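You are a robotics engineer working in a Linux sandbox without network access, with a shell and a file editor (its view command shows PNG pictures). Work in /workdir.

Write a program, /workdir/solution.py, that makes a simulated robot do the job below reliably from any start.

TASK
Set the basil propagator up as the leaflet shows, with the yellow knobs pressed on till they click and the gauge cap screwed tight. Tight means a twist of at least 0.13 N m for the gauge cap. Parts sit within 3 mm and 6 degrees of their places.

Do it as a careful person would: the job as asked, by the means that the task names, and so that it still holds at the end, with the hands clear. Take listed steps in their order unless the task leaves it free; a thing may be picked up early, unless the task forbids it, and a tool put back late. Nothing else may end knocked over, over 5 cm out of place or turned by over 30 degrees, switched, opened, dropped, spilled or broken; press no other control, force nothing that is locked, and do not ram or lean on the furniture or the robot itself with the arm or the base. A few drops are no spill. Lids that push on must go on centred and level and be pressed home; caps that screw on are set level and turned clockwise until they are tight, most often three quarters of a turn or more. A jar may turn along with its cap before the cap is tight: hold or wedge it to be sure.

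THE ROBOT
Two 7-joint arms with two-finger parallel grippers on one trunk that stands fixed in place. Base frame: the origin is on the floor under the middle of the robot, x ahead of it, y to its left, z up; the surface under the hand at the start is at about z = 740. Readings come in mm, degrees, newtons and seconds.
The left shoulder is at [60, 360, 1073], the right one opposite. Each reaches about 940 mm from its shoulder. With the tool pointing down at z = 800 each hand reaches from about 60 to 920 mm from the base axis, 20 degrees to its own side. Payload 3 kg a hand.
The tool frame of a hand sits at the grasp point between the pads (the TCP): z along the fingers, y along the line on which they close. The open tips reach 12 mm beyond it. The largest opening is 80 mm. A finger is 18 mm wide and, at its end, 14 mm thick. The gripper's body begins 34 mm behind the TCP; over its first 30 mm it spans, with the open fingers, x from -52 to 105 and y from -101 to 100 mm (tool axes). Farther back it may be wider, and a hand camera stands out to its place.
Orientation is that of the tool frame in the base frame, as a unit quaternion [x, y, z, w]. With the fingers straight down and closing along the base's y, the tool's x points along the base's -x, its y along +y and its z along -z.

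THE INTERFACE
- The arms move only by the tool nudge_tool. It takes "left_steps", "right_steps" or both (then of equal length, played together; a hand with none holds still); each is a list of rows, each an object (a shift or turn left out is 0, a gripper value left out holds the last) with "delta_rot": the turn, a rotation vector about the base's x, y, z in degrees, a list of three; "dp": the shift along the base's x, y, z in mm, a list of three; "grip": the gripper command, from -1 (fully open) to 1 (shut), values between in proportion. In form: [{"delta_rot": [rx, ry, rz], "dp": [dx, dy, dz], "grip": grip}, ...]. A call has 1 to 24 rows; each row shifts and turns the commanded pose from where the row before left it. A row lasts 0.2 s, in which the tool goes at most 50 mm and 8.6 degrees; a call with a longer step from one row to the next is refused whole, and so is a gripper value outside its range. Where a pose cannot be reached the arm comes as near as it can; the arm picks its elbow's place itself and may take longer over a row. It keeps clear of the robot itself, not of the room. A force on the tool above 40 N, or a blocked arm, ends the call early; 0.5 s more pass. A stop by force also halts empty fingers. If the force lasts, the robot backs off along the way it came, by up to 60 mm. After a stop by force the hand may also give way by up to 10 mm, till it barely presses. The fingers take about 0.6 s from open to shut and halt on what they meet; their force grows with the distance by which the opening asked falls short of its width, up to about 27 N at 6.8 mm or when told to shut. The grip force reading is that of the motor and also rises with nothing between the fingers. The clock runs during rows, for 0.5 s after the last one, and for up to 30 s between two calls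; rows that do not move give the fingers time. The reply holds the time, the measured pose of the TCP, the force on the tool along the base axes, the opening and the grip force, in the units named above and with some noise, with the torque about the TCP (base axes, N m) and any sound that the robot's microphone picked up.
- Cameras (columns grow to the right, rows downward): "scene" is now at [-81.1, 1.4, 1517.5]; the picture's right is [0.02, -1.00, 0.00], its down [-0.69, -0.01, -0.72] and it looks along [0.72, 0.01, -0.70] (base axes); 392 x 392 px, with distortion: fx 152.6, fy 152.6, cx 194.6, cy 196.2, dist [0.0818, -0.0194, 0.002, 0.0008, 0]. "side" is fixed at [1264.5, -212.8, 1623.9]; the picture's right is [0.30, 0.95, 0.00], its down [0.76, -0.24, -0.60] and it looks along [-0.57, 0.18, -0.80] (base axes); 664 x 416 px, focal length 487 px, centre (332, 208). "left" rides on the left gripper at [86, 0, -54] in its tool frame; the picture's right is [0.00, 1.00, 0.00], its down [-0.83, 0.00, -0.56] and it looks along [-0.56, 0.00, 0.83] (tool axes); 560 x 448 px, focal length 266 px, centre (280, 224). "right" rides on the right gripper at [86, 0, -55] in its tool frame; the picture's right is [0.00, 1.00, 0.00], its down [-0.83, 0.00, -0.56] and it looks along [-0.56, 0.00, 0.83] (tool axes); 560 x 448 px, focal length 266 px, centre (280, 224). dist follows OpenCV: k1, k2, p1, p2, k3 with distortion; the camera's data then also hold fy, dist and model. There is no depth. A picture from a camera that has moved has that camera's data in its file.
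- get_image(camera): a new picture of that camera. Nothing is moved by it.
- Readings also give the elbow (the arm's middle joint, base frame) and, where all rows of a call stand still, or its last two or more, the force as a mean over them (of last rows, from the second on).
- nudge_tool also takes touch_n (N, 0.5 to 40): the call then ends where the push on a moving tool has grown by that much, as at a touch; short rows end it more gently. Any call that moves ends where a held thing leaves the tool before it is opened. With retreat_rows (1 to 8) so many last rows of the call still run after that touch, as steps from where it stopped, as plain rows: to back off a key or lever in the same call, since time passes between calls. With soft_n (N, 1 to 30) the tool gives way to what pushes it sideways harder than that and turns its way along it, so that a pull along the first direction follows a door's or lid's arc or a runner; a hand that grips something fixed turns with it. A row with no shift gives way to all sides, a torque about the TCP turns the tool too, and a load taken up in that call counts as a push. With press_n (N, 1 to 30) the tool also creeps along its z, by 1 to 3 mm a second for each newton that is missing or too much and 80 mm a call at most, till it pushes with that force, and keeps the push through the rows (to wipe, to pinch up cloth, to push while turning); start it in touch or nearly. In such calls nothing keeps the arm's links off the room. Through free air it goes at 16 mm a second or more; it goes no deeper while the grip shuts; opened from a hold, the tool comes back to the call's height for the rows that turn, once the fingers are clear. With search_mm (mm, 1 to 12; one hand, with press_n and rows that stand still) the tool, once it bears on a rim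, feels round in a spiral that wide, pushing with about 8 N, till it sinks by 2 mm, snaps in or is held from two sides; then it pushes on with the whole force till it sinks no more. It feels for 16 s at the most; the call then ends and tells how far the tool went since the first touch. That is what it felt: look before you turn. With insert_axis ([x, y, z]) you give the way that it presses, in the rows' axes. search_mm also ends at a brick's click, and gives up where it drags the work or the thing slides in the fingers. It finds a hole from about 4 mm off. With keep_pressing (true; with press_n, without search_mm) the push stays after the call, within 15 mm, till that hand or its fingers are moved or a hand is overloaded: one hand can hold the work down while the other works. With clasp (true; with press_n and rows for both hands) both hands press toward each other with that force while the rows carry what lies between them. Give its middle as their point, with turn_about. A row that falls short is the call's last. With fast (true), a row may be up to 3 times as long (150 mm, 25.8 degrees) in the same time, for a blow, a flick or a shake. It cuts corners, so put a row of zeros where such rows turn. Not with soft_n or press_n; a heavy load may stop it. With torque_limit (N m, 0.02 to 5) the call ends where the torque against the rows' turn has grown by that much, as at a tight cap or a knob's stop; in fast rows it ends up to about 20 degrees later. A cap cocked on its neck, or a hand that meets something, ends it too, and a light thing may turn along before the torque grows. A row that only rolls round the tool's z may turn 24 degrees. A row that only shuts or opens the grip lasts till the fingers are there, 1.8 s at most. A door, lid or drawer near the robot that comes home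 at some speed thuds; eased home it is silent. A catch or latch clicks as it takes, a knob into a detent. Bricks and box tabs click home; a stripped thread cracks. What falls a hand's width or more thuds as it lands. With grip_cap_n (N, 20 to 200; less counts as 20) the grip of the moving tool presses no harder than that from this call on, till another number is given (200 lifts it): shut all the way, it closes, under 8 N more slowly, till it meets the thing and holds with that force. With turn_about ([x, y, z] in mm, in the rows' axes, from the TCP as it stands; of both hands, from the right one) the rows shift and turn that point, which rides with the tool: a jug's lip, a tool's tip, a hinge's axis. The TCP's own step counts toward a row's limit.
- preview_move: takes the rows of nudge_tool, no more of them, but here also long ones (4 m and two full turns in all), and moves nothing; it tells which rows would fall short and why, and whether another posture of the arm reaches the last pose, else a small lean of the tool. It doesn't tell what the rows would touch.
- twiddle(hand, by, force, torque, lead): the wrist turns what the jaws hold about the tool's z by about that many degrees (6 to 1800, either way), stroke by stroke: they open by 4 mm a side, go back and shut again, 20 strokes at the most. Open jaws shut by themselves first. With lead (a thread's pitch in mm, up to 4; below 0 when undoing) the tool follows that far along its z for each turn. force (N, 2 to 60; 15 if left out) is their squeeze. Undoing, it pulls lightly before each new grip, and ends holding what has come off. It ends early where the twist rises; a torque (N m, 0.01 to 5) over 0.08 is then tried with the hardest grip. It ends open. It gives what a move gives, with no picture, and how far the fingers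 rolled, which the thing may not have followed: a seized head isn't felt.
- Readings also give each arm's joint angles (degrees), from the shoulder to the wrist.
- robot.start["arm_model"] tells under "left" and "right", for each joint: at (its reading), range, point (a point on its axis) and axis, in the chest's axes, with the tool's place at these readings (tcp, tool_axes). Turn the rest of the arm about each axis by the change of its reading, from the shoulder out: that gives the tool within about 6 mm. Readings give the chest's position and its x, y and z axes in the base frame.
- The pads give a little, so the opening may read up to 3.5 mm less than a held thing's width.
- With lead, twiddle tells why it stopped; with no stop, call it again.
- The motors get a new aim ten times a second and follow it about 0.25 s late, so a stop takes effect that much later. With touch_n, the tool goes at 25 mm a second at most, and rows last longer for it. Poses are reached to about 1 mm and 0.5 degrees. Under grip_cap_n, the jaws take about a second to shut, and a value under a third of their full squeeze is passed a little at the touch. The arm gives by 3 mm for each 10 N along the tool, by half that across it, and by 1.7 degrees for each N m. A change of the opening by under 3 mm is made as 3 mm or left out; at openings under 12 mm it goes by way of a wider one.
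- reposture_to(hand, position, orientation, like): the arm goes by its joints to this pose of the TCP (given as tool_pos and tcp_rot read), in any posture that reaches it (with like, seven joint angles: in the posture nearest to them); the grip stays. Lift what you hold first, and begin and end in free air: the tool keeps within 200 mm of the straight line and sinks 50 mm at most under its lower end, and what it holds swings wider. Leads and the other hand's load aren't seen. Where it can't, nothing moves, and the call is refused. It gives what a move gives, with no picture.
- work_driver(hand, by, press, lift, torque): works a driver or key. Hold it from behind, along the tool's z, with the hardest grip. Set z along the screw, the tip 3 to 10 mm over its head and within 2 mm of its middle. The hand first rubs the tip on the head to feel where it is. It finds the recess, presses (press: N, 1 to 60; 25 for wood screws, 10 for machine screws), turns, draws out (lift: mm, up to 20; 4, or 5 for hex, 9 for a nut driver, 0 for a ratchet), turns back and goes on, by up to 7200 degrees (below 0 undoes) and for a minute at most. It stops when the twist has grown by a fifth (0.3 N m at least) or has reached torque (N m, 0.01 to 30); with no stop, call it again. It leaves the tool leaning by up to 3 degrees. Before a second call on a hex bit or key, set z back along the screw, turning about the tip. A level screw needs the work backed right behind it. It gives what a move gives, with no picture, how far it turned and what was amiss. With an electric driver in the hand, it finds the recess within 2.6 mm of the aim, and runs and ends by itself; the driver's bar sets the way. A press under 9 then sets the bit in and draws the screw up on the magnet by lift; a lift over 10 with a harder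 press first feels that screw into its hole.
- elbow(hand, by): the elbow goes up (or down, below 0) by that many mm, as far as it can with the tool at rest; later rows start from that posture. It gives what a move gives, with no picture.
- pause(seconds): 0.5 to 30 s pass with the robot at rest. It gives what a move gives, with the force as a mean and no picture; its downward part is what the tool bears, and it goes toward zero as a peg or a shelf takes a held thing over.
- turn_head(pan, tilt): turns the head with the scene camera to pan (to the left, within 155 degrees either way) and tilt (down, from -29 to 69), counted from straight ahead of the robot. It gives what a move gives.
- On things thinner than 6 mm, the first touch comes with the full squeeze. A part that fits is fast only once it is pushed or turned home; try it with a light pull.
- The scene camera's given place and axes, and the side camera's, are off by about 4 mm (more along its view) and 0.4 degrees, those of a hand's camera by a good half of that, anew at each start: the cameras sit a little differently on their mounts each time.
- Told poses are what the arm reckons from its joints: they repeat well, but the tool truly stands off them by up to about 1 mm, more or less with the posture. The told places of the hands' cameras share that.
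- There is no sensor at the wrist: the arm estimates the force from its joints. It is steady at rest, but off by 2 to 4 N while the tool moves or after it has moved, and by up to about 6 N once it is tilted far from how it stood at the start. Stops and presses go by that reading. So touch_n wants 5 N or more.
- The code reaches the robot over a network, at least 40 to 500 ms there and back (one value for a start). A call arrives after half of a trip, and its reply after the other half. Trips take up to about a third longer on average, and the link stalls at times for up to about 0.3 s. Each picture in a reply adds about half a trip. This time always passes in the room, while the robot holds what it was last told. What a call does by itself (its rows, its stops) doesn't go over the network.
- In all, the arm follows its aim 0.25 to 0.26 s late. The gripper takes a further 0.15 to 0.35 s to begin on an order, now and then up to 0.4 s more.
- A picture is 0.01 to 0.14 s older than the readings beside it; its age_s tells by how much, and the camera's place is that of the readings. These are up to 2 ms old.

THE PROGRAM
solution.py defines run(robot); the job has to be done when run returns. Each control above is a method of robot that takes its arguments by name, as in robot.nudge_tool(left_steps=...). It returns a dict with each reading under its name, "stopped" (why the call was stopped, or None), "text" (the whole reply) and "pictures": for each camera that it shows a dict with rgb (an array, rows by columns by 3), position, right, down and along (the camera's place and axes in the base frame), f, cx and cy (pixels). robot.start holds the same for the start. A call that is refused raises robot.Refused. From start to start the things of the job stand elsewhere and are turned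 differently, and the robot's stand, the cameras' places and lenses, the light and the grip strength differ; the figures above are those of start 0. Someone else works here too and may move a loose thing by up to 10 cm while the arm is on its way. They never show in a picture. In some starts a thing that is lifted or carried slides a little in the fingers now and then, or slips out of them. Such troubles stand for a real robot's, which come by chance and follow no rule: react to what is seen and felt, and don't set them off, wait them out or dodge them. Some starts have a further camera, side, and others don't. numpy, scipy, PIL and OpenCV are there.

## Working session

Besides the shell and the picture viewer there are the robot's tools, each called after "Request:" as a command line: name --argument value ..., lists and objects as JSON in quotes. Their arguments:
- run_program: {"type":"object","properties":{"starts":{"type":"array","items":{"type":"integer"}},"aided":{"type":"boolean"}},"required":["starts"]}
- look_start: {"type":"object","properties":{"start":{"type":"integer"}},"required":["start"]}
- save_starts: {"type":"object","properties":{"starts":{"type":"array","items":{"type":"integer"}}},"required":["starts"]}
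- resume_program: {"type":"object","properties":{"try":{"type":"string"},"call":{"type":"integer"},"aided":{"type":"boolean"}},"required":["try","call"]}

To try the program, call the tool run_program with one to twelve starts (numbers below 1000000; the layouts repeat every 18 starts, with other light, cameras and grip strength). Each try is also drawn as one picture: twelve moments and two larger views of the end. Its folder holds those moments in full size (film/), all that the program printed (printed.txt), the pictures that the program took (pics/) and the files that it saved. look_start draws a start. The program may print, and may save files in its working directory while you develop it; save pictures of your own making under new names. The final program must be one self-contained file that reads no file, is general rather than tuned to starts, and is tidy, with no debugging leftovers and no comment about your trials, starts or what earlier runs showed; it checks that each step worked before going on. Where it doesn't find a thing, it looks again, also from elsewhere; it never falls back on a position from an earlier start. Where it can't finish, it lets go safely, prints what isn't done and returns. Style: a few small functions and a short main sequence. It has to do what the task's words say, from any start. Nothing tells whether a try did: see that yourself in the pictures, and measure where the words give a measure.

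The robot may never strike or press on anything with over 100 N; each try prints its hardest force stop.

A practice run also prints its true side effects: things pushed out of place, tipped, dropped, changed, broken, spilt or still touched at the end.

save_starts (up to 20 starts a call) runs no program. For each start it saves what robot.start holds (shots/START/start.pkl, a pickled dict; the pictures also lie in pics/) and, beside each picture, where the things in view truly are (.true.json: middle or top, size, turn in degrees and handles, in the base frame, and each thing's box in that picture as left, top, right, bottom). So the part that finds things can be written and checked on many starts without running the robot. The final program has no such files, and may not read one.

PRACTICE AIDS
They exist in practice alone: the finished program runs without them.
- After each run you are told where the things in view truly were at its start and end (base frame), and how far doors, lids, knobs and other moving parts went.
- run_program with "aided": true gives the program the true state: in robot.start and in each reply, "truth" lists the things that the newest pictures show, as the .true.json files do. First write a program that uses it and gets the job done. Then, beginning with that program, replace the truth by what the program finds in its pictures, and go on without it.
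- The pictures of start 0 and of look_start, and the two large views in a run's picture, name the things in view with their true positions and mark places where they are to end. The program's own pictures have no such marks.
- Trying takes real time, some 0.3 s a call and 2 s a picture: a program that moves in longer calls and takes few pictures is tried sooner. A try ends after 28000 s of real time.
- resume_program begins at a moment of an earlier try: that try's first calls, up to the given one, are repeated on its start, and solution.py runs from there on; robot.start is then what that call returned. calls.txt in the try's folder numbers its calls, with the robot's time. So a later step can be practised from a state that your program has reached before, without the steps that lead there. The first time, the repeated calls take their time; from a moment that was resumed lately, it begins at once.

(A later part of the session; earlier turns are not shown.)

```bash
cd /workdir && sed -n 270,520p src/e_job.py; cat src/f_steps.py src/z_dev.py
```

```text
    for spot in placed(list(product((-115, -70, -25, 20, 65, 110), (-90, -45, 0, 45, 90), [0])), tray):
        near = obstacle_points([t for t in things if t.part is not TRAY_RIM], spot)
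        room = np.linalg.norm(near[:, :2] - spot[:2], axis=1).min(initial=130)
        if room > 38 and not blocks(keep_free, hull_points(part) + spot, 15):
            bonus = room / 20 - apart(spot, hand.shoulder) / 80
            options += [(merit + bonus, *way, spot) for merit, *way in puttings(hand, spot, things)]
    options.sort(key=lambda option: -option[0])
    best = next((option for option in options[:30] if hand.reaches(*option[1:4])), None)
    require(best, f'there is no room to put the {part.name} down')
    point, yaw, lean, spot = best[1:]
    log('PUT', round(best[0], 1), point, yaw, lean, spot)
    carry(job, hand, point + 25 * UP, yaw, lean)
    log('held at', hand.held.pose, tilt_of(hand.held.pose))
    hand.lower(point - 0.5 * UP)
    log('short', hand.tcp[2] - point[2])
    let_go(hand)
    return examine(job, hand, part, spot) or search(job, hand, part)


def plan_shove(job, hand, thing, ignored=()):
    """The best stroke that the arm can make to push a part toward the middle of its tray."""
    tray, things = job.trays[hand.side], job.obstacles(thing, *ignored)
    ways = [turn(z=tray[3] + heading)[:, 0] for heading in range(0, 360, 30) if job.floor(thing.pose) == TRAY]
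    plans = sorted((plan for way in ways for plan in shoves(hand, thing, way, things, tray)), reverse=True)[:20]
    return next((p for p in plans if hand.reaches(p.stroke[0], p.pick_yaw, p.lean)), Plan())


def shove(job, hand, thing):
    """Push a part that the fingers cannot get round to where they can, and see how it comes to rest."""
    plan = plan_shove(job, hand, thing)
    job.loose.remove(thing)
    require(plan.gap > 0, f'the {thing.part.name} cannot be reached')
    start, shift = plan.stroke[0], plan.stroke[-1] - plan.stroke[0]
    log('SHOVE', round(plan.merit, 1), start, shift, plan.pick_yaw, plan.lean)
    hand.open_to(0)
    hand.travel(start + 70 * UP, plan.pick_yaw, plan.lean)
    require(hand.lower(start, 8) < 5, f'the fingers do not get behind the {thing.part.name}')
    hand.move(hand.tcp + shift, step=5, touch_n=9)
    hand.go(hand.tcp - 4 * shift / np.linalg.norm(shift))
    hand.go(np.r_[hand.tcp[:2], TRAVEL])
    hand.open_to(60)
    return examine(job, hand, thing.part, middle(thing.part, thing.pose) + shift) or search(job, hand, thing.part)


def free_hand(job, hand):
    """Put down what the hand holds and lift it clear."""
    with suppress(Trouble):
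        if hand.load:
            put_down(job, hand)
    let_go(hand)


def attempt(step, job, hand, *args):
    """Try a step; where it fails, put down what the hand holds, lift the hand clear and return None."""
    try:
        return step(job, hand, *args)
    except Trouble as trouble:
        print(f'Trouble: {trouble}.')
        log('TROUBLE', trouble, hand.reading['clock'])
        free_hand(job, hand)
        return None


def plan_pick(job, hand, thing, target, ignored=()):
    """The best way to take a part, standing or fallen."""
    things = job.obstacles(thing, *ignored)
    if upright(thing.pose):
        return plan_transfer(hand, thing.part, thing.pose, target, things)
    return plan_rescue(hand, thing.part, thing.pose, things)


def in_the_way(job, hand, thing, seat, plan):
    """The loose parts that keep the hand from getting at a part, and the poses (TCP, axes, opening) that they block."""
    alike = [t for t in job.loose if t.part is thing.part and upright(t.pose) and upright(thing.pose)]
    others = [t for t in job.loose if t is not thing and t not in alike]
    free = plan_pick(job, hand, thing, seat, others) if plan.gap < 4 or plan.lean > 18 and upright(thing.pose) else plan
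    poses = [(grasp_point(thing.part, thing.pose, free.axes), free.axes, hold_on(thing.part, thing.pose)[1] + 9)]
    if free.gap < -3:
        plan, free = plan_shove(job, hand, thing), plan_shove(job, hand, thing, others)
        poses = [(tcp, free.axes, 0) for tcp in free.stroke] if free.gap > 0 else []
    return [t for t in others if free.merit > plan.merit + 2 and blocks(poses, obstacle_points([t], t.pose), 7)], poses


def fetch(job, hand, part, seat):
    """Take the handiest loose part of a kind; returns the heading with which to fit it.

    Parts in the way are put aside; one that has fallen or gives a shallow grip is put down and taken anew."""
    for _ in range(8):
        hand.untwist()
        plans = {t: plan_pick(job, hand, t, seat) for t in job.loose if t.part is part}
        require(plans, f'no {part.name} is to be found')
        wanted = max(plans, key=lambda t: (job.floor(t.pose), plans[t]))
        others, poses = in_the_way(job, hand, wanted, seat, plans[wanted])
        plans = {t: plan_pick(job, hand, t, t.pose) for t in others} or {wanted: plans[wanted]}
        thing = max(plans, key=plans.get)
        plan = plans[thing]
        log('FETCH', thing.part.name, np.array([plan.lean, plan.pick_yaw, plan.place_yaw, plan.gap]), thing.pose, dump(job, hand))
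        if plan.gap < -3:
            shove(job, hand, thing)
        elif pick(job, hand, thing, plan) and thing is wanted and upright(thing.pose):
            return plan.place_yaw
        else:
            put_down(job, hand, () if thing is wanted else poses)
    raise Trouble(f'the {part.name} gives no good grip')


# ---------------------------------------------------------------- fitting a part to the deck

def line_up(job, hand, offset):
    """Look at the held part and its seat from two heights; returns where its foot is to go."""
    part, views = hand.held.part, []
    for height in (50, 15):
        hand.go(job.seat(offset)[:3] + (ENTRY[part] + height) * UP - hand.axes @ hand.load[1], step=20)
        views.append(hand.check_load().without([hand.held]))
    follow_deck(job, views)
    seat = job.seat(offset)
    if part is KNOB:
        seat, _ = fit(views, STUD, seat, [1, 1, 0, 0, 0, 0], 4)
    elif part in (SEEDLING, DOME):
        pot, _ = fit(views, POT_RIM, job.seat((*offset[:2], -28)), [1, 1, 1, 0, 0, 0], 4)
        seat[:2] = (seat[:2] + pot[:2]) / 2
    return seat[:3]


def insert(job, hand, offset):
    """Lower the held part to its seat; where it stands up on an edge, try again a little to the side."""
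    part = hand.held.part
    for aside in (0, 0, 1.5, -1.5, 3, -3):
        goal = line_up(job, hand, offset) - hand.axes @ hand.load[1] + aside * turn(z=hand.yaw)[:, 0]
        hand.settle(goal + (ENTRY[part] + 3) * UP)
        short = hand.lower(goal - 2 * UP * (part in (KNOB, CAP)))
        log('short', hand.tcp - goal)
        if short < (7 if part in (KNOB, CAP) else 4):
            return
    raise Trouble(f'the {part.name} does not go into its place')


def bring(job, hand, part, offset):
    """Fetch a part and put it on its seat; a knob is pressed on, harder till it clicks."""
    yaw = fetch(job, hand, part, job.seat(offset))
    above = job.seat(offset)[:3] + (ENTRY[part] + 50) * UP
    carry(job, hand, above - tool_axes(yaw, hand.lean) @ hand.load[1], yaw, hand.lean)
    insert(job, hand, offset)
    if part is KNOB:
        for force in (15, 22, 30):
            if not hand.heard('snap', 'click'):
                hand.press(force, [{}] * 8)
        hand.press(4, [{}] * 6)
    let_go(hand)


def at_deck(step, job, hand, *args):
    """Do a step at the propagator; where it fails, look for the propagator from farther off and do it again."""
    try:
        return step(job, hand, *args)
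    except Trouble as trouble:
        print(f'Trouble: {trouble}.')
        log('TROUBLE', trouble, hand.reading['clock'])
    let_go(hand)
    x, y, _, yaw = job.deck[:4]
    pose = detect([hand.look_from((x - 130, y, 1060))], DECK, RIM, around(job.deck, 130))[0][0]
    job.deck = pose_at(*pose[:3], yaw + wrap(pose[3] - yaw, 180))
    return step(job, hand, *args)


def view_seat(job, hand, part, offset):
    """A picture from above a seat."""
    yaw, lean = hand.yaw, np.clip(hand.lean, -18, 28)
    hand.untwist()
    hand.travel(np.r_[job.seat(offset)[:2], TRAVEL], yaw, lean)
    view = hand.look()
    follow_deck(job, [view.without([Thing(part, job.seat(offset))])])
    return view


def seated(job, hand, part, offset):
    """The pose of the part that stands at or next to a seat, if there is one."""
    view = at_deck(view_seat, job, hand, part, offset)
    seat = job.seat(offset)
    if part is SEEDLING:
        leaves = view.project(placed(np.vstack([ring(r, z) for r in (5, 10) for z in (62, 67)]), seat))
        return seat if np.mean(sample(view.shade('green') / view.level, leaves) > 0.2) > 0.3 else None
    pose, match = fit([view], {POT: POT_RIM, FLOAT: FLOAT_HEAD}.get(part, part), seat, SHIFT, 8)
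    return pose if match > (0.7 if part is POT else 0.35) else None


def press_home(job, hand, offset):
    """Push on the top of a knob that has not clicked yet."""
    for _ in range(3):
        if not hand.heard('snap', 'click'):
            log('push on top')
            hand.open_to(0)
            follow_deck(job, [hand.look()])
            top = job.seat(offset)[:3] + 15 * UP - hand.axes @ [9 * np.sign(hand.lean), 0, 12]
            hand.settle(top + 12 * UP)
            hand.move(top - 16 * UP, step=2, touch_n=36)
            let_go(hand)
    require(hand.heard('snap', 'click'), 'a knob does not click')


def grip_cap(job, hand, depth):
    """Put the open, upright hand round the cap that stands on the neck."""
    hand.open_to(CAP.width + 12)
    hand.go(np.r_[job.deck[:2], hand.tcp[2]], hand.heading(job.deck) + 30, 0.0)
    follow_deck(job, [hand.look().without([Thing(CAP, job.seat(SEATS[CAP][0]))])])
    hand.settle(grasp_point(CAP, job.seat(SEATS[CAP][0]), FINGERS_DOWN) - depth * UP)


def screw_tight(job, hand, offset):
    """Run the cap down its thread, then tighten it while pressing on it, so that the tank cannot turn along."""
    grip_cap(job, hand, 0)
    hand.note(hand.robot.twiddle(hand=hand.side, by=1080, force=15, torque=0.08, lead=3))
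    log(hand.reading['text'].split('tilt')[-1][15:].replace('\n', '|'))
    stops = []
    while stops[-2:] != [True, True]:
        require(len(stops) < 12, 'the gauge cap does not get tight')
        grip_cap(job, hand, 6)
        hand.open_to(0)
        hand.press(14, [{}] * 5, keep_pressing=True)
        stops.append('torque' in (hand.press(14, [{'delta_rot': [0, 0, -1.5]}] * 24, torque_limit=0.35) or ''))
        log('twist', stops[-1], hand.bearing()[0] - hand.yaw)
    let_go(hand)
    pose, match = fit([hand.look()], CAP, job.seat(offset) - pose_at(0, 0, 4), [0.5, 0.5, 4, 0, 0, 0])
    require(match > 0.45 and pose[2] < job.seat(offset)[2] - 2, 'the gauge cap has not gone down its thread')


def install(job, hand, part, offset):
    """Bring a part to its seat, till it is seen to stand there, and fasten it."""
    log('INSTALL', part.name, offset)
    hand.sounds = ''
    for _ in range(5):
        attempt(bring, job, hand, part, offset)
        pose = seated(job, hand, part, offset)
        if pose is not None and apart(pose, job.seat(offset)) < (2.6 if part in (POT, DOME) else 5):
            break
        log('NOT SEATED', pose)
        recount(job, hand, [] if pose is None else [Thing(part, pose)])
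    else:
        raise Trouble(f'the {part.name} could not be brought to its place')
    if part in (KNOB, CAP):
        at_deck(press_home if part is KNOB else screw_tight, job, hand, offset)
    job.fitted.append((part, offset))


# ---------------------------------------------------------------- the steps

TANK_LOOKOUT = (540, -80, 1020)
TANK_AREA, DECK_AREA = (520, 940, -240, 160), (540, 900, -160, 440)


def slide_tank(job, hand, tank, goal):
    """Take the tank by a long wall and slide it over the table to a pose."""
    options = []
    for side, end, flip in product((90, -90), (90, -90), (90, -90)):
        normal, ahead = tank[3] + side, hand.heading(tank)
        swing, yaw = wrap(goal[3] + end - normal), ahead + 45 + wrap(normal + flip - ahead - 45)
        wall = tank[:3] + turn(z=normal) @ TANK_WALL
        twist = max(abs(y - ahead - 20) for y in (yaw, yaw + swing))
        stretch = max(0, 15 - hand.spare_reach(wall + 60 * UP, tool_axes(yaw, 0)))
        options.append((twist + abs(swing) + 20 * stretch, normal, swing, yaw))
    _, normal, swing, yaw = min(options)
    wall = tank[:3] + turn(z=normal) @ TANK_WALL
    hand.open_to(36)
    hand.travel(wall + 60 * UP, yaw, 0.0)
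    pose, match = fit([hand.look()], TANK, tank, FLAT, 10)
    require(match > 0.3 and apart(pose, tank) < 10, 'the tank is not where it was seen')
    require(not hand.move(wall, step=15, touch_n=10), 'the fingers do not get round the wall of the tank')
    hand.open_to(0)
    require(1 < hand.opening < 6, 'the fingers did not close on the wall of the tank')
    shares = np.linspace(0, 1, int(max(abs(swing) / 3, apart(tank, goal) / 8)) + 3)[1:]
    hand.run(hand.rows([(tank[:3] + s * (goal - tank)[:3] + turn(z=normal + s * swing) @ TANK_WALL + 0.5 * UP,
                         tool_axes(yaw + s * swing, 0)) for s in shares]))
    hand.yaw = hand.bearing()[0]
    hand.open_to(20)
    let_go(hand)


def place_tank(job, hand):
    """Bring the tank between the trays, where both arms reach all over it; returns its pose."""
    tray = job.trays['left']
    for repeat in range(5):
        views = survey(hand)
        take_stock(job, hand, views)
        views[1] = hand.look_from(np.add(TANK_LOOKOUT, ELSEWHERE[repeat % len(ELSEWHERE)]), 0, 5)
        tank, match = detect(views, TANK, TABLE, TANK_AREA)[0]
        near = min([tray[0] - 82] + [t.pose[0] + 28 for t in job.loose if t.part is POT])
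        goal = pose_at(max(near, tray[0] - 135), tray[1] - 288, TABLE, 90)
        if match > 0.4 and apart(tank, goal) < 12 and abs(wrap(tank[3] - goal[3], 180)) < 6:
            hand.retire()
            return tank
        if match > 0.4:
            attempt(slide_tank, job, hand, tank, goal)
    raise Trouble('the tank could not be brought to its place')


def find_deck(views):
    """The deck's pose; it may lie on its tray, on the tank or aslant on either."""
    best = fit(views, DECK, detect(views[:1], DECK, TRAY, DECK_AREA)[0][0], FREE)
    if best[1] < 0.55:
        spots = [pose for z in (755, 780, 805) for pose in candidates(views[:1], DECK, z, DECK_AREA, 2)]
        starts = [pose + [0, 0, 0, 0, *tips] for pose in spots for tips in product((-15, 0, 15), repeat=2)]
        rough = sorted((fit(views, DECK, pose, [20, 20, 20, 10, 10, 10], 20) for pose in starts), key=lambda f: -f[1])
        best = max((fit(views, DECK, pose, [9, 9, 9, 5, 5, 5], 12) for pose, _ in rough[:6]), key=lambda f: f[1])
    require(best[1] > 0.3, 'the deck is not to be found')
    return best[0]


def survey_left(job, hand, repeat):
    """Find the deck and, the first time, the tray that it lies on with its parts; returns the deck's pose."""
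    views = survey(hand, repeat)
    deck = find_deck(views)
    if not job.trays:
        yaw = wrap(deck[3] + 90, 180)
        job.trays['left'] = pose_at(*(deck[:3] - turn(z=yaw) @ DECK_ON_TRAY)[:2], TRAY, yaw)
        take_stock(job, hand, views)
        job.fixed = [Thing(HOLDER, t.pose) for t in job.loose if t.part is FLOAT]
    return deck


def take_deck(hand, deck):
    """Grip the deck by its neck, with the tool in line with the neck."""
    yaw = lean = 0.0
    if tilt_of(deck) > 3:
        away = np.degrees(np.arctan2(deck[4], -deck[5]))
        yaw = wrap(away + 40, 180) - 40
        lean = tilt_of(deck) * np.cos(np.radians(yaw - away))
    neck = -tool_axes(yaw, lean)[:, 2]
    hand.open_to(50)
    hand.travel(deck[:3] + 90 * neck, yaw, lean, height=max(TRAVEL, deck[2] + 130))
    deck, match = fit([hand.look()], DECK, deck, FREE, 10)
    require(match > 0.5, 'the deck is not where it was seen')
    point = placed((0, 0, DECK.grasp + 12), deck)
    hand.settle(point + 25 * neck)
    hand.lower(point, 10)
    grip(hand, DECK, deck)
    hand.check_load()


def fit_deck(job, hand, repeat):
    """Set the deck on the studs of the tank; one that does not lie flat is first put back on its tray."""
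    deck = survey_left(job, hand, repeat)
    if tilt_of(deck) > 2 or deck[2] > TRAY + 9:
        take_deck(hand, deck)
        return put_down(job, hand)
    if not hand.mount.any():
        deck = calibrate(hand, pose_at(*deck[:2], TRAY, deck[3]))
    hand.retire()
    tank = place_tank(job, job.right)
    tank, match = fit(circle_over(hand, tank, 190, (30, -70)), TANK, tank, [6, 6, 0, 3, 0, 0], 10)
    require(match > 0.3, 'the tank is not where it was seen')
    take_deck(hand, deck)
    seat = pose_at(*tank[:2], RIM, tank[3])
    set_deck(hand, seat)
    deck, match = fit([hand.look()], DECK, seat, FREE)
    down = abs(deck[2] - RIM) < 2.5 and tilt_of(deck) < 1 and apart(deck, seat) < 5
    require(match > 0.5 and down, 'the deck is not down on its studs')
    job.deck = pose_at(*deck[:2], RIM, deck[3])


def mount_deck(job, hand):
    """Place the tank and set the deck on it, starting over after a mishap."""
    for repeat in range(7):
        attempt(fit_deck, job, hand, repeat)
        if job.deck is not None:
            return
    raise Trouble('the deck could not be set on the tank')


def fit_parts(job, hand):
    """Fit this hand's parts, kind after kind, the farthest seat first."""
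    job.deck = at_deck(lambda *_: calibrate(hand, job.deck, job.on_deck()), job, hand)
    take_stock(job, hand, survey(hand))
    for part in STOCK[hand.side]:
        for offset in sorted(SEATS[part], key=lambda o: -apart(job.seat(o), hand.shoulder)):
            install(job, hand, part, offset)


def check_domes(job, hand):
    """The domes stand loose, so see that none has been knocked aside since it was set down."""
    for offset in SEATS[DOME]:
        pose = seated(job, hand, DOME, offset)
        if pose is None or apart(pose, job.seat(offset)) > 3.5:
            job.fitted.remove((DOME, offset))
            install(job, hand, DOME, offset)


def give_up(job, trouble):
    """Let go safely and tell what is left to do."""
    for hand in (job.left, job.right):
        with suppress(Trouble, hand.robot.Refused):
            free_hand(job, hand)
            hand.retire()
    parts = [f'{len(job.missing(part))} x {part.name}' for part in SEATS if job.missing(part)]
    print(f'Stopped: {trouble}. Not fitted: {", ".join(["the deck"] * (job.deck is None) + parts) or "nothing"}.')


def run(robot):
    job = Job(robot)
    try:
        mount_deck(job, job.left)
        fit_parts(job, job.left)
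        job.left.retire()
        fit_parts(job, job.right)
        check_domes(job, job.right)
        job.right.retire()
        print('The propagator is set up.')
    except (Trouble, robot.Refused) as trouble:
        give_up(job, trouble)
# ---------------------------------------------------------------- dev only
import pickle as _pk, time as _time
np.set_printoptions(precision=1, suppress=True, linewidth=200)
_LOG = open('log.txt', 'w', buffering=1)
_N = [0, 0]
_T0, CAP_MIN = _time.time(), 60
def log(*a):
    print(*a, file=_LOG)
_D = [0]
def dump(job, hand):
    _D[0] += 1
    _pk.dump(dict(loose=[(t.part.name, t.pose) for t in job.loose], fixed=[t.pose for t in job.fixed], fitted=[(p.name, o) for p, o in job.fitted], deck=job.deck,
                  trays=job.trays, side=hand.side, reading={k: v for k, v in hand.reading.items() if k.startswith(('left_', 'right_'))}), open(f'job{_D[0]:03d}.pkl', 'wb'))
    return f'job{_D[0]:03d}'
_look = Hand.look
def _look2(self):
    v = _look(self)
    _N[0] += 1
    v.n = _N[0]
    v.drawn = []
    pic = {k: x for k, x in v.picture.items()}
    ok, pic['rgb'] = cv2.imencode('.png', pic['rgb'])
    _pk.dump(dict(pic=pic, tcp=self.tcp, axes=self.axes, opening=self.opening, mount=self.mount.copy(), side=self.side), open(f'v{v.n:03d}.pkl', 'wb'))
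    log(f'  look {v.n} {self.side} tcp {self.tcp} yaw {self.yaw:.0f} lean {self.lean:.0f} w {self.opening}')
    return v
Hand.look = _look2
_fit, _detect = fit, detect
_quiet = [False]
_FITS = open('fits.pkl', 'wb')
def fit(views, part, pose, slack, *a, **k):
    r = _fit(views, part, pose, slack, *a, **k)
    if not _quiet[0]:
        log(f'  fit {part.name} v{[v.n for v in views]} -> {r[0]} d {r[0]-pose} m {r[1]:.2f}', views[0].mount.round(2).tolist() if 'mount_slack' in k else '')
        _pk.dump(([v.n for v in views], part.name, pose, r[0], r[1], views[0].mount.copy()), _FITS); _FITS.flush()
    return r
def detect(views, part, *a, **k):
    _quiet[0] = True
    r = _detect(views, part, *a, **k)
    _quiet[0] = False
    log(f'  detect {part.name} v{[v.n for v in views]}', [(p[:4].round().tolist(), round(m, 2)) for p, m in r[:6]])
    return r
_locate = locate
def locate(views, part, *a, **k):
    _quiet[0] = True
    r = _locate(views, part, *a, **k)
    _quiet[0] = False
    log(f'  locate {part.name} v{[v.n for v in views]} floor {a[1]}', r[0], round(r[1], 2), '' if r[0] is None else f'tilt {tilt_of(r[0]):.0f} low {lowest(part, r[0]):.1f}')
    if r[0] is not None:
        _pk.dump(([v.n for v in views], part.name, r[0], r[0], r[1], views[0].mount.copy()), _FITS); _FITS.flush()
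    return r
class _Robot:
    def __init__(s, r):
        s._r = r; s.start = r.start; s.Refused = r.Refused; s.n = 0
    def __getattr__(s, name):
        f = getattr(s._r, name)
        def g(*a, **k):
            s.n += 1
            if _time.time() - _T0 > CAP_MIN * 60:
                raise TimeoutError('practice time is up')
            rep = f(*a, **k)
            if name == 'get_image':
                if 'truth' in rep:
                    _pk.dump(rep['truth'], open(f't{_N[0]+1:03d}.pkl', 'wb'))
                return rep
            if name == 'preview_move': return rep
            if name == 'pause' and k.get('seconds') == 0.6: return rep
            h = k.get('hand') or ('left' if 'left_steps' in k else 'right')
            rows = k.get(h + '_steps', [])
            o = {x: y for x, y in k.items() if not x.endswith('_steps') and x != 'hand'}
            extra = [l for l in rep['text'].split('\n') if not any(l.startswith(x) for x in ('left', 'right', 'clock', 'chest', 'head', 'stops so far'))]
            log(f"#{s.n} {rep.get('clock')} {name[:5]} {h[0]} n{len(rows)} {o or ''} {rep.get(h+'_tool_pos')} F {rep.get(h+'_force')} Tz {rep.get(h+'_torque')[2]} w {rep.get(h+'_gripper_width')}" + f" J {[round(x) for x in rep[h+'_joint angles']]}" , '|'.join(extra)[:400])
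            return rep
        return g
_run = run
def run(robot):
    try:
        _run(_Robot(robot))
    except Exception:
        import traceback
        log(traceback.format_exc()); print('CRASH', traceback.format_exc().splitlines()[-1][:200])
        for c in ('scene', 'left', 'right'): robot.get_image(camera=c)
```

```bash
cd /workdir && ls runs | tail -5; ls runs/043; ls runs/043/* | head -40; cat ev.py | head -60; cat offl.py
```

```text
043_start1043
043_start1044
043_start1045
043_start1046
043_start1047
import sys,glob,re
# ev.py RUN part [max lines per event]: condensed story of every install with a trouble
run,part=sys.argv[1:3]; cap=int(sys.argv[3]) if len(sys.argv)>3 else 12
def short(l):
    l=re.sub(r'-?\d+\.\d*(e-?\d+)?',lambda m:(f'{float(m.group()):.0f}' if abs(float(m.group()))>=3 else f'{float(m.group()):.2g}'),l)
    return re.sub(r' +',' ',l).replace('[ ','[').replace(' ]',']').strip()
for f in sorted(glob.glob(f'runs/{run}*/log.txt')):
    ev=[]; cur=None
    for i,l in enumerate(open(f),1):
        if l.startswith('INSTALL'): cur=[l.split('(')[0][8:].strip(),i,[]]; ev.append(cur)
        if cur is None: continue
        if l.startswith('FETCH'):
            m=re.match(r'FETCH (.*?) \[(.*?)\] \[(.*?)\]',l); p=[float(x) for x in m[3].split()]; q=[float(x) for x in m[2].split()]
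            import math
            cur[2].append(f'F({"" if m[1]==cur[0] else m[1]+" "}{p[0]:.0f},{p[1]:.0f} t{math.hypot(p[4],p[5]):.0f} l{q[0]:.0f} y{q[1]:.0f} g{q[3]:.0f})@{i}')
        elif l.startswith('PUT'):
            v=[float(x) for x in re.findall(r'-?\d+\.?\d*',l)]; cur[2].append(f'P(m{v[0]:.0f} {v[1]:.0f},{v[2]:.0f} y{v[4]:.0f} l{v[5]:.0f})')
        elif l.startswith('TROUBLE'): cur[2].append('T:'+' '.join(l.split()[1:-1]).replace('the '+cur[0],'').replace('dropped on purpose','DROP').strip())
        elif l.startswith('GAVE'): cur[2].append('GAVE UP')
        elif l.startswith('Traceback'): cur[2].append('CRASH')
        elif l.startswith('#') and re.search('passed its limit|blocked',l): cur[2].append('FORCE')
    for name,i,e in ev:
        if (part=='all' or name==part) and len(e)>1:
            print(f.split('/')[1][4:].replace('start',''),name,' '.join(e[:cap]), f'..+{len(e)-cap} {e[-1]}' if len(e)>cap else '')
"""Load a final-build run's pictures as Views."""
import json, glob, os, numpy as np, cv2
from PIL import Image
import importlib, sys
S = importlib.import_module(os.environ.get('MOD', 'final'))
np.set_printoptions(precision=2, suppress=True, linewidth=200)
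CAMAX = np.array([[0, 1, 0], [-0.83, 0, -0.56], [-0.56, 0, 0.83]]).T
def view(run, n, mount, opening=25, side='right'):
    f = f'runs/{run}/pics/{n:03d}_{side}'
    p = json.load(open(f + '.json')); p['rgb'] = np.array(Image.open(f + '.png').convert('RGB'))
    u, _, vt = np.linalg.svd(np.array([p[k] for k in ('right', 'down', 'along')]).T @ CAMAX.T)
    axes = u @ vt
    v = S.View(p, np.array(p['position']) - axes @ S.CAMERA, axes, opening, mount); v.n = n
    return v
def draw(v, part, poses, scale=4, half=70):
    c = v.project(S.middle(part, poses[0])).astype(int)
    im = cv2.resize(v.picture['rgb'], None, fx=scale, fy=scale, interpolation=cv2.INTER_CUBIC)
    for pose, col in zip(poses, [(255, 0, 0), (0, 255, 0), (255, 255, 0)]):
        for piece, pts, _ in S.outline(v, part, pose):
            for q in v.project(S.placed(pts, pose)):
                cv2.circle(im, tuple(((q + .5) * scale).astype(int)), 1, col, -1)
    im = np.pad(im, ((half*scale,)*2, (half*scale,)*2, (0, 0)))
    out = im[c[1]*scale:(c[1]+2*half)*scale, c[0]*scale:(c[0]+2*half)*scale].copy()
    cv2.putText(out, str(v.n), (5, 20), 0, .7, (255, 255, 0), 2)
    return outls: cannot access 'runs/043': No such file or directory
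ls: cannot access 'runs/043/*': No such file or directory
```

```bash
cd /workdir && ls runs/041; d=$(ls -d runs/041/* | sed -n 3p); echo $d; grep -n "INSTALL" $d/log.txt | head -30
```

```text
ls: cannot access 'runs/041': No such file or directory
ls: cannot access 'runs/041/*': No such file or directory
grep: /log.txt: No such file or directory
```

```bash
cd /workdir && ls runs/043_start1039 runs/041_start1026 | head -70 | tr '\n' ' '; echo; ls runs/043_start1039/pics | wc -l; cat runs/043_start1039/printed.txt; d=runs/041_start1026; n=$(grep -n "INSTALL seedling" $d/log.txt | head -1 | cut -d: -f1); m=$(grep -n "INSTALL seedling" $d/log.txt | sed -n 2p | cut -d: -f1); sed -n "${n},${m}p" $d/log.txt | cut -c1-210
```

```text
runs/041_start1026: calls.txt film film.png fits.pkl job001.pkl job002.pkl job003.pkl job004.pkl job005.pkl job006.pkl job007.pkl job008.pkl job009.pkl job010.pkl job011.pkl job012.pkl job013.pkl job014.pkl job015.pkl job016.pkl job017.pkl job018.pkl job019.pkl job020.pkl job021.pkl log.txt pics printed.txt solution.py v001.pkl v002.pkl v003.pkl v004.pkl v005.pkl v006.pkl v007.pkl v008.pkl v009.pkl v010.pkl v011.pkl v012.pkl v013.pkl v014.pkl v015.pkl v016.pkl v017.pkl v018.pkl v019.pkl v020.pkl v021.pkl v022.pkl v023.pkl v024.pkl v025.pkl v026.pkl v027.pkl v028.pkl v029.pkl v030.pkl v031.pkl v032.pkl v033.pkl v034.pkl v035.pkl v036.pkl v037.pkl v038.pkl v039.pkl v040.pkl 
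280
The propagator is set up.
INSTALL seedling (53, -41, -23)
FETCH seedling [ 0.   5.3 13.  15.7] [ 635.8 -306.7  743.7    0.     0.     0. ] job014
#532 1135.9 nudge r n1  [604.7, -55.6, 910.3] F [0.4, -0.3, -3.0] Tz -0.05 w 43.7 J [-2, 25, 32, 118, -31, 33, 42] 
#533 1140.7 nudge r n19  [635.3, -306.2, 910.3] F [-0.6, 0.5, -1.5] Tz 0.07 w 43.7 J [-45, 28, 52, 120, -31, 47, -69] 
  look 101 right tcp [ 635.3 -306.   910.3] yaw 95 lean 0 w 43.7
  fit seedling v[101] -> [ 635.8 -306.4  743.7    0.     0.     0. ] d [-0.   0.3  0.   0.   0.   0. ] m 0.83 
#536 1147.8 nudge r n20  [635.2, -306.3, 909.8] F [1.3, -0.3, -1.3] Tz 0.04 w 43.7 J [-30, 22, 37, 120, -18, 44, 13] 
#537 1149.2 nudge r n2  [635.4, -306.2, 861.5] F [0.8, -0.8, -0.2] Tz 0.21 w 43.7 J [-27, 27, 33, 121, -24, 38, 16] 
  look 102 right tcp [ 635.4 -306.7  861.6] yaw 5 lean 0 w 43.7
  fit seedling v[101, 102] -> [ 635.7 -306.8  744.2    0.     0.     0. ] d [-0.  -0.5  0.5  0.   0.   0. ] m 0.83 
  fit seedling v[102] -> [ 635.7 -306.9  744.2    0.     0.     0. ] d [-0.1 -0.1  0.   0.   0.   0. ] m 0.84 
#540 1153.2 nudge r n4  [635.7, -306.4, 837.3] F [3.0, -0.4, -0.8] Tz 0.21 w 43.7 J [-27, 30, 32, 120, -27, 36, 18] 
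#541 1156.2 nudge r n9 {'touch_n': 6} [636.0, -306.9, 797.2] F [-0.1, -0.1, -0.2] Tz 0.3 w 43.7 J [-24, 35, 28, 119, -30, 33, 21] 
cramped False short -0.027631746989300154
#542 1158.0 nudge r n1  [636.0, -306.9, 797.4] F [0.0, -0.1, -0.1] Tz 0.29 w 31.5 J [-24, 35, 28, 119, -30, 33, 21] 
held 31.5 1.5
#543 1160.0 nudge r n5  [636.0, -306.9, 797.4] F [-0.1, 0.0, -0.3] Tz 0.29 w 34.5 J [-24, 35, 28, 119, -30, 33, 21] 
pinch 33.3 0 34.5
#544 1161.5 nudge r n1  [636.0, -307.0, 797.4] F [0.0, -0.1, -0.3] Tz 0.29 w 43.6 J [-24, 35, 28, 119, -30, 33, 21] 
#545 1162.6 nudge r n1  [636.0, -306.7, 797.3] F [-0.9, 1.5, -0.6] Tz 0.22 w 43.6 J [-24, 36, 28, 118, -30, 33, 20] 
#546 1163.9 nudge r n1  [635.9, -306.8, 797.2] F [-0.9, 1.5, -0.7] Tz 0.22 w 31.9 J [-24, 36, 28, 118, -30, 33, 20] 
held 31.9 2.6
#547 1165.8 nudge r n5  [635.9, -306.8, 797.2] F [-0.9, 1.5, -0.6] Tz 0.22 w 34.3 J [-24, 36, 28, 118, -30, 33, 20] 
pinch 33.2 0 34.3
#548 1167.5 nudge r n1  [635.9, -306.8, 797.2] F [-1.0, 1.4, -0.7] Tz 0.22 w 43.3 J [-24, 36, 28, 118, -30, 33, 20] 
#549 1168.6 nudge r n1  [635.9, -306.8, 797.4] F [-0.7, 1.8, -1.5] Tz 0.21 w 43.3 J [-24, 35, 28, 119, -30, 33, 20] 
#550 1170.1 nudge r n1  [635.8, -306.8, 797.2] F [-0.7, 1.8, -1.6] Tz 0.21 w 33.5 J [-24, 35, 28, 119, -30, 33, 20] 
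held 33.5 0.4
#551 1172.1 nudge r n5  [635.8, -306.8, 797.2] F [-0.6, 1.7, -1.6] Tz 0.21 w 33.5 J [-24, 35, 28, 119, -30, 33, 20] 
pinch 33.4 0 33.5
#552 1173.6 nudge r n1  [635.8, -306.8, 797.3] F [-0.6, 1.8, -1.5] Tz 0.21 w 43.6 J [-24, 35, 28, 119, -30, 33, 20] 
#553 1174.8 nudge r n1  [635.8, -306.9, 797.2] F [-1.2, 1.5, -2.1] Tz 0.23 w 43.6 J [-24, 35, 28, 119, -30, 33, 21] 
#554 1176.5 nudge r n1  [635.9, -306.8, 797.3] F [-0.9, 1.7, -2.6] Tz 0.17 w 31.9 J [-24, 35, 28, 119, -31, 33, 20] 
held 31.9 2.1
#555 1178.5 nudge r n5  [635.9, -306.8, 797.3] F [-0.9, 1.7, -2.3] Tz 0.18 w 34.5 J [-24, 35, 28, 119, -31, 33, 20] 
pinch 33.25 0 34.5
#556 1179.9 nudge r n1  [635.9, -306.8, 797.3] F [-0.8, 1.7, -2.3] Tz 0.18 w 43.6 J [-24, 35, 28, 119, -31, 33, 20] 
#557 1181.0 nudge r n1  [635.9, -306.8, 797.3] F [-0.5, 1.5, -2.0] Tz 0.13 w 43.6 J [-24, 35, 28, 119, -30, 33, 20] 
#558 1182.6 nudge r n1  [635.9, -306.9, 797.3] F [-0.4, 1.4, -2.1] Tz 0.14 w 31.5 J [-24, 35, 28, 119, -30, 33, 20] 
held 31.5 1.5
#559 1184.5 nudge r n5  [635.9, -306.9, 797.3] F [-0.5, 1.4, -2.1] Tz 0.14 w 31.3 J [-24, 35, 28, 119, -30, 33, 20] 
pinch 33.1 0 31.3
#560 1185.9 nudge r n1  [635.9, -306.9, 797.3] F [-0.5, 1.4, -2.0] Tz 0.14 w 43.3 J [-24, 35, 28, 119, -30, 33, 20] 
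#561 1187.0 nudge r n1  [635.9, -306.9, 797.3] F [-0.5, 1.4, -2.0] Tz 0.14 w 43.3 J [-24, 35, 28, 119, -30, 33, 20] 
#562 1188.8 nudge r n1  [637.0, -307.3, 796.6] F [1.2, 0.1, -0.7] Tz 0.12 w 31.5 J [-24, 36, 28, 118, -30, 33, 20] 
held 31.5 1.9
#563 1190.8 nudge r n5  [637.0, -307.3, 796.6] F [1.2, 0.2, -0.8] Tz 0.13 w 31.3 J [-24, 36, 28, 118, -30, 33, 20] 
pinch 32.95 0 31.3
#564 1192.3 nudge r n1  [637.0, -307.3, 796.6] F [1.1, 0.1, -0.7] Tz 0.13 w 43.3 J [-24, 36, 28, 118, -30, 33, 20] 
#565 1193.5 nudge r n1  [636.0, -306.5, 797.8] F [1.9, -0.9, -3.1] Tz 0.03 w 43.3 J [-24, 35, 28, 119, -30, 32, 21] 
#566 1195.0 nudge r n1  [636.0, -306.5, 797.7] F [2.0, -0.9, -3.2] Tz 0.01 w 28.9 J [-24, 35, 28, 119, -30, 32, 21] 
held 28.9 13.8
#567 1196.9 nudge r n5  [636.0, -306.5, 797.7] F [2.0, -0.9, -3.1] Tz 0.02 w 33.0 J [-24, 35, 28, 119, -30, 32, 21] 
pinch 32.8 0 33.0
#568 1198.0 nudge r n1  [635.7, -307.3, 806.9] F [-0.1, 0.1, -4.8] Tz -0.05 w 33.0 J [-24, 34, 29, 119, -29, 33, 20] 
  look 103 right tcp [ 635.6 -307.3  806.8] yaw 5 lean 0 w 33.0
  fit seedling v[103] -> [ 634.8 -307.9  755.3    5.3   -0.    -1.3] d [-0.6 -0.5 -3.1  0.  -0.  -1.3] m 0.80 
  fit seedling v[103] -> [ 635.  -307.9  754.9    5.3   -0.1   -1.4] d [-0.4 -0.5  1.4  0.  -0.1 -1.4] m 0.79 
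  fit seedling v[103] -> [ 635.5 -307.8  754.1    5.3    0.    -1.8] d [ 0.1 -0.4  4.7  0.   0.  -1.8] m 0.80 
  fit seedling v[103] -> [ 635.6 -307.8  753.9    5.3    0.    -1.6] d [ 0.2 -0.4  8.5  0.   0.  -1.6] m 0.81 
  fit seedling v[103] -> [ 635.8 -307.7  741.5    5.3    0.     0.2] d [ 0.4 -0.3  0.1  0.   0.   0.2] m 0.47 
in hand [-0.2 -0.4 -0.5] [ 0.  -1.6] 0.81
#571 1202.7 nudge r n7  [635.6, -306.5, 958.5] F [0.7, 0.3, -3.8] Tz 0.02 w 33.0 J [-34, 17, 41, 119, -14, 49, 10] 
#572 1206.7 nudge r n15  [688.6, 49.1, 958.4] F [0.4, -3.3, -1.6] Tz 0.07 w 33.0 J [10, 49, 36, 69, -28, 70, 32] 
#573 1208.1 nudge r n2  [690.1, 48.7, 919.9] F [1.4, -2.4, -2.5] Tz -0.05 w 33.0 J [10, 52, 36, 70, -30, 67, 34] 
#574 1209.2 nudge r n1  [689.0, 49.3, 921.0] F [2.4, -1.4, -2.0] Tz -0.02 w 33.0 J [10, 52, 36, 71, -30, 66, 34] 
  look 104 right tcp [689.2  49.  921.1] yaw 13 lean 0 w 33.0
  fit seedling v[104] -> [688.1  47.8 874.3  12.9   0.4  -1. ] d [-0.6 -1.   1.7  0.   0.3 -1.3] m 0.58 
  fit seedling v[104] -> [689.2  48.  868.9  12.9   0.6  -2.3] d [ 0.5 -0.8  1.2  0.   0.5 -2.6] m 0.94 
  fit seedling v[104] -> [689.3  48.1 868.7  12.9   0.5  -2.2] d [ 0.6 -0.8  5.1  0.   0.5 -2.4] m 0.94 
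  fit seedling v[104] -> [689.4  48.1 868.6  12.9   0.5  -2.1] d [ 0.7 -0.8  9.   0.   0.4 -2.3] m 0.96 
  fit seedling v[104] -> [689.3  48.2 857.1  12.9   0.2   0.3] d [ 0.6 -0.6  1.5  0.   0.1  0.1] m 0.43 
in hand [-0.5 -0.9 -1. ] [ 0.4 -2.3] 0.96
#577 1213.2 nudge r n3  [689.0, 49.7, 885.4] F [1.3, -0.8, -0.6] Tz 0.07 w 33.0 J [10, 54, 35, 71, -31, 64, 34] 
  look 105 right tcp [689.1  49.7 885.3] yaw 13 lean 0 w 33.0
  fit seedling v[105] -> [688.3  48.7 835.1  13.3   0.2  -1.1] d [-0.3  0.1 -1.9  0.   0.1 -1.5] m 0.56 
  fit seedling v[105] -> [688.3  48.7 833.   13.3   0.   -0.4] d [-0.3  0.1  1.1  0.  -0.  -0.8] m 0.70 
  fit seedling v[105] -> [688.8  48.7 829.3  13.3  -0.2  -0.5] d [ 0.2  0.   1.4  0.  -0.3 -0.8] m 0.46 
  fit seedling v[105] -> [688.7  48.6 821.8  13.3  -0.6   1.2] d [ 0.1  0.  -2.1  0.  -0.6  0.9] m 0.48 
  fit seedling v[105] -> [688.7  48.6 819.2  13.3  -0.8   2. ] d [ 0.1 -0.  -0.8  0.  -0.9  1.7] m 0.44 
in hand [ 0.3  0.1 -1.1] [-0.  -0.8] 0.7
  fit deck v[104, 105] -> [647.4  -3.3 800.   88.7   0.    0. ] d [0.6 0.1 0.  0.  0.  0. ] m 1.00 
  fit pot v[104, 105] -> [689.8  48.1 771.4   0.    0.    0. ] d [ 0.2 -0.6 -0.6  0.   0.   0. ] m 1.00 
#580 1216.9 nudge r n2  [689.5, 50.2, 873.1] F [1.7, 0.0, -0.1] Tz -0.06 w 33.0 J [11, 56, 34, 71, -31, 62, 34] 
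#581 1218.0 nudge r n1  [691.2, 48.9, 873.1] F [0.9, 0.2, -0.5] Tz -0.09 w 33.0 J [11, 56, 34, 71, -31, 63, 34] 
#582 1219.2 nudge r n1  [689.9, 48.9, 874.3] F [1.3, -0.1, -0.5] Tz -0.1 w 33.0 J [10, 55, 34, 71, -31, 62, 34] 
#583 1220.5 nudge r n1  [690.5, 49.6, 872.6] F [0.9, -0.7, -1.7] Tz -0.09 w 33.0 J [11, 56, 34, 71, -31, 63, 34] 
#584 1224.9 nudge r n17 {'touch_n': 6} [690.5, 50.1, 830.8] F [0.4, 0.9, -1.3] Tz 0.11 w 33.0 J [12, 59, 32, 70, -32, 59, 34] 
short [0.3 0.8 0.4]
#585 1226.2 nudge r n1  [690.5, 50.1, 831.0] F [0.3, 0.9, -0.9] Tz 0.11 w 43.9 J [12, 59, 32, 70, -32, 59, 34] 
#586 1228.5 nudge r n7  [690.6, 49.5, 910.2] F [-0.2, -0.7, -1.5] Tz 0.0 w 43.9 J [10, 53, 36, 70, -31, 66, 34] 
#587 1229.6 nudge r n1  [689.2, 48.9, 909.6] F [-0.2, -0.4, -0.6] Tz 0.05 w 43.9 J [10, 53, 36, 71, -31, 66, 34] 
  look 106 right tcp [689.3  48.5 909.8] yaw 13 lean 0 w 43.9
  fit deck v[106] -> [647.3  -3.1 800.   88.7   0.    0. ] d [-0.   0.2  0.  -0.   0.   0. ] m 1.00 
INSTALL seedling (-53, -41, -23)
```

```bash
cd /workdir && cat t_z.py; ls -d runs/039* runs/041* runs/038* runs/037* | tr '\n' ' '; d=runs/041_start1026; for p in pot dome; do n=$(grep -n "INSTALL $p" $d/log.txt | head -1 | cut -d: -f1); m=$(grep -n "INSTALL $p" $d/log.txt | sed -n 2p | cut -d: -f1); sed -n "${n},${m}p" $d/log.txt | cut -c1-150 | tail -22; done; nproc
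```

```text
import pickle, glob, numpy as np, cv2, sys
import final_037 as S
from multiprocessing import Pool
np.set_printoptions(precision=1, suppress=True, linewidth=200)
def fits(d):
    f=open(d+'/fits.pkl','rb'); out=[]
    try:
        while True: out.append(pickle.load(f))
    except EOFError: return out
def view(d,n,mount):
    v=pickle.load(open(f'{d}/v{n:03d}.pkl','rb')); p=dict(v['pic']); p['rgb']=cv2.imdecode(p['rgb'],1)
    return S.View(p,v['tcp'],v['axes'],v['opening'],mount.copy())
def one(d):
    F=fits(d); res=[]; domes=[]
    for a,b in zip(F,F[1:]):
        if a[1]=='deck' and b[1] in('dome','pot') and a[0]==b[0] and len(a[0])==1:
            v=view(d,a[0][0],a[5]); deck0=a[2]; part={'dome':S.DOME,'pot':S.POT}[b[1]]
            off=min(S.SEATS[part],key=lambda o:S.apart(S.placed(o,a[3]),b[2]))
            if part is S.DOME and off not in domes: domes.append(off)
            kinds=(S.KNOB,S.CAP,S.POT)+((S.SEEDLING,) if part is S.DOME else ())
            th=[S.Thing(p,S.pose_at(*S.placed(o,deck0))) for p in kinds for o in S.SEATS[p]]+[S.Thing(S.DOME,S.pose_at(*S.placed(o,deck0))) for o in domes]
            dk,m=S.fit([v.without(th)],S.DECK,deck0,[3,3,2,1.5,0,0],10)
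            seat=S.pose_at(*S.placed(off,dk)); pose,mm=S.fit([v],S.DOME if part is S.DOME else S.POT_RIM,seat,S.SHIFT,8)
            res.append((b[1]=='dome',S.apart(b[3],b[2]),S.apart(pose,seat),dk[2]-800,m,a[4],mm,b[4]))
    return d,np.array(res)
if __name__=='__main__':
    with Pool(4) as p: R=p.map(one,sorted(glob.glob('runs/03[46]_start*')))
    for d,r in R:
        k=r[:,0]==1; print(d[5:],'dome old',r[k,1],'new',r[k,2],'dz',r[k,3])
    r=np.vstack([r for _,r in R])
    for k,n in((1,'dome'),(0,'pot')):
        q=r[r[:,0]==k]; print(n,len(q)); print(np.percentile(q[:,1:],[0,5,50,95,100],axis=0).round(2).tolist())
runs/037_start1008 runs/037_start1009 runs/037_start1010 runs/037_start1011 runs/037_start1012 runs/037_start1013 runs/037_start1014 runs/037_start1015 runs/037_start1016 runs/037_start1017 runs/037_start1018 runs/037_start1019 runs/038_start1020 runs/038_start1021 runs/038_start1022 runs/038_start1023 runs/038_start1024 runs/038_start1025 runs/039_start1024 runs/041_start1024 runs/041_start1026 runs/041_start1027 runs/041_start1028 runs/041_start1029 runs/041_start1030 runs/041_start1031 runs/041_start1032 runs/041_start1033 runs/041_start1034 runs/041_start1035 runs/041_start310   fit pot v[83] -> [689.   46.7 849.3  12.6  -1.2   5.6] d [-0.7 -0.9  2.4  0.  -0.9  5.2] m 0.38 
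  fit pot v[83] -> [689.8  46.9 842.6  12.6  -0.7   2.3] d [ 0.2 -0.8 -0.2  0.  -0.4  2. ] m 0.15 
in hand [ 0.7 -0.9  0.2] [ 0.3 -0.1] 0.76
#436 958.5 nudge r n3  [689.6, 48.8, 867.4] F [1.6, 2.3, -1.4] Tz 0.24 w 49.0 J [13, 54, 29, 72, -28, 60, 32] 
  look 84 right tcp [689.7  48.5 867.1] yaw 13 lean 0 w 49.0
  fit pot v[84] -> [689.4  47.4 823.1  13.2   0.6   2.6] d [-0.9 -0.5 -2.5  0.   0.9  2.7] m 0.40 
  fit pot v[84] -> [689.6  47.4 820.4  13.2  -0.3  -0.1] d [-0.7 -0.5 -0.2  0.  -0.1  0. ] m 0.71 
  fit pot v[84] -> [689.4  47.3 818.   13.2  -1.    2.5] d [-0.9 -0.7  1.4  0.  -0.8  2.6] m 0.53 
  fit pot v[84] -> [689.1  47.1 813.4  13.2  -2.2   7.6] d [-1.2 -0.9  0.8  0.  -2.   7.7] m 0.39 
  fit pot v[84] -> [690.   47.1 807.3  13.2  -2.6   4.1] d [-0.3 -0.9 -1.3  0.  -2.4  4.2] m 0.17 
in hand [ 0.8 -0.4  0.2] [-0.1  0. ] 0.71
  fit deck v[83, 84] -> [648.1  -4.5 800.   88.8   0.    0. ] d [0.2 0.  0.  0.  0.  0. ] m 0.92 
#439 962.4 nudge r n3  [689.7, 48.1, 854.0] F [1.6, -0.5, -0.2] Tz 0.32 w 49.0 J [14, 56, 29, 72, -27, 60, 33] 
#440 966.4 nudge r n15 {'touch_n': 6} [690.4, 48.3, 819.0] F [1.3, 0.0, -0.6] Tz 0.23 w 49.0 J [14, 59, 28, 71, -28, 57, 33] 
short [ 0.9 -0.2  0.5]
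#441 968.1 nudge r n1  [690.5, 48.2, 819.2] F [1.4, -0.1, -0.5] Tz 0.23 w 60.1 J [14, 59, 28, 71, -28, 57, 33] 
#442 970.7 nudge r n8  [689.9, 47.9, 909.6] F [2.1, -0.2, -3.0] Tz -0.04 w 60.1 J [13, 51, 29, 71, -25, 64, 32] 
#443 971.9 nudge r n1  [689.8, 47.8, 910.4] F [1.7, 0.3, -2.8] Tz 0.07 w 60.1 J [13, 50, 29, 72, -25, 64, 31] 
  look 85 right tcp [689.9  47.8 910.3] yaw 13 lean 0 w 60.1
  fit deck v[85] -> [648.2  -4.6 800.   88.8   0.    0. ] d [ 0.1 -0.1  0.   0.   0.   0. ] m 0.92 
  fit pot v[85] -> [689.9  47.1 772.    0.    0.    0. ] d [-0.4 -0.5  0.   0.   0.   0. ] m 1.00 
INSTALL pot (-53, -41, -28)
  fit dome v[127] -> [689.4  47.3 897.4  33.2  -0.4   0.9] d [ 0.2 -0.7 10.5  0.  -0.   0.6] m 0.71 
in hand [ 1.  -0.7  0.5] [-0.6  1.4] 0.85
#702 1447.8 nudge r n3  [688.3, 49.7, 929.2] F [-0.6, -0.7, -0.9] Tz -0.19 w 12.3 J [5, 54, 45, 71, -38, 69, 17] 
  look 128 right tcp [688.3  49.7 929.2] yaw 33 lean 0 w 12.3
  fit dome v[128] -> [688.5  48.9 862.9  32.6  -0.4   1.6] d [-0.7 -0.6 -6.1  0.  -0.6  1.6] m 0.80 
  fit dome v[128] -> [688.5  48.9 862.8  32.6  -0.5   1.7] d [-0.7 -0.5 -1.2  0.  -0.6  1.8] m 0.80 
  fit dome v[128] -> [688.6  48.9 862.7  32.6  -0.5   1.8] d [-0.6 -0.5  2.7  0.  -0.6  1.8] m 0.80 
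  fit dome v[128] -> [688.6  49.  862.6  32.6  -0.5   1.8] d [-0.6 -0.5  6.6  0.  -0.7  1.9] m 0.80 
  fit dome v[128] -> [689.1  49.2 862.1  32.6  -0.1   1. ] d [-0.2 -0.2 10.1  0.  -0.3  1.1] m 0.73 
in hand [ 0.9 -0.1  1.2] [-0.6  1.8] 0.8
  fit deck v[127, 128] -> [647.3  -3.1 800.   88.6   0.    0. ] d [ 0.5  0.2  0.  -0.   0.   0. ] m 1.00 
  fit pot v[127, 128] -> [689.7  48.  771.8   0.    0.    0. ] d [ 0.  -0.9 -0.2  0.   0.   0. ] m 0.99 
#705 1451.6 nudge r n2  [688.4, 48.7, 916.9] F [-0.9, -1.4, -1.0] Tz -0.04 w 12.3 J [5, 55, 44, 70, -38, 69, 17] 
#706 1456.4 nudge r n19 {'touch_n': 6} [689.0, 48.3, 871.7] F [-0.1, -0.2, 1.8] Tz 0.17 w 12.3 J [6, 58, 42, 71, -39, 64, 17] 
short [ 0.3 -0.4  0.5]
#707 1457.9 nudge r n1  [689.0, 48.3, 871.6] F [0.0, -0.3, 0.5] Tz 0.17 w 23.4 J [6, 58, 42, 71, -39, 64, 17] 
#708 1459.8 nudge r n4  [688.7, 48.6, 909.3] F [0.0, -1.0, -2.3] Tz -0.02 w 23.4 J [5, 56, 45, 71, -39, 68, 17] 
#709 1461.0 nudge r n1  [689.2, 48.7, 909.7] F [-0.2, -0.7, -1.7] Tz 0.05 w 23.4 J [5, 56, 44, 70, -39, 68, 17] 
  look 129 right tcp [689.3  48.8 909.9] yaw 33 lean 0 w 23.4
  fit deck v[129] -> [647.5  -3.3 800.   88.5   0.    0. ] d [ 0.2 -0.2  0.  -0.1  0.   0. ] m 1.00 
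  fit dome v[129] -> [689.3  47.4 806.    0.    0.    0. ] d [-0.6 -1.2  0.   0.   0.   0. ] m 0.85 
INSTALL dome (-53, -41, 6)
2
```

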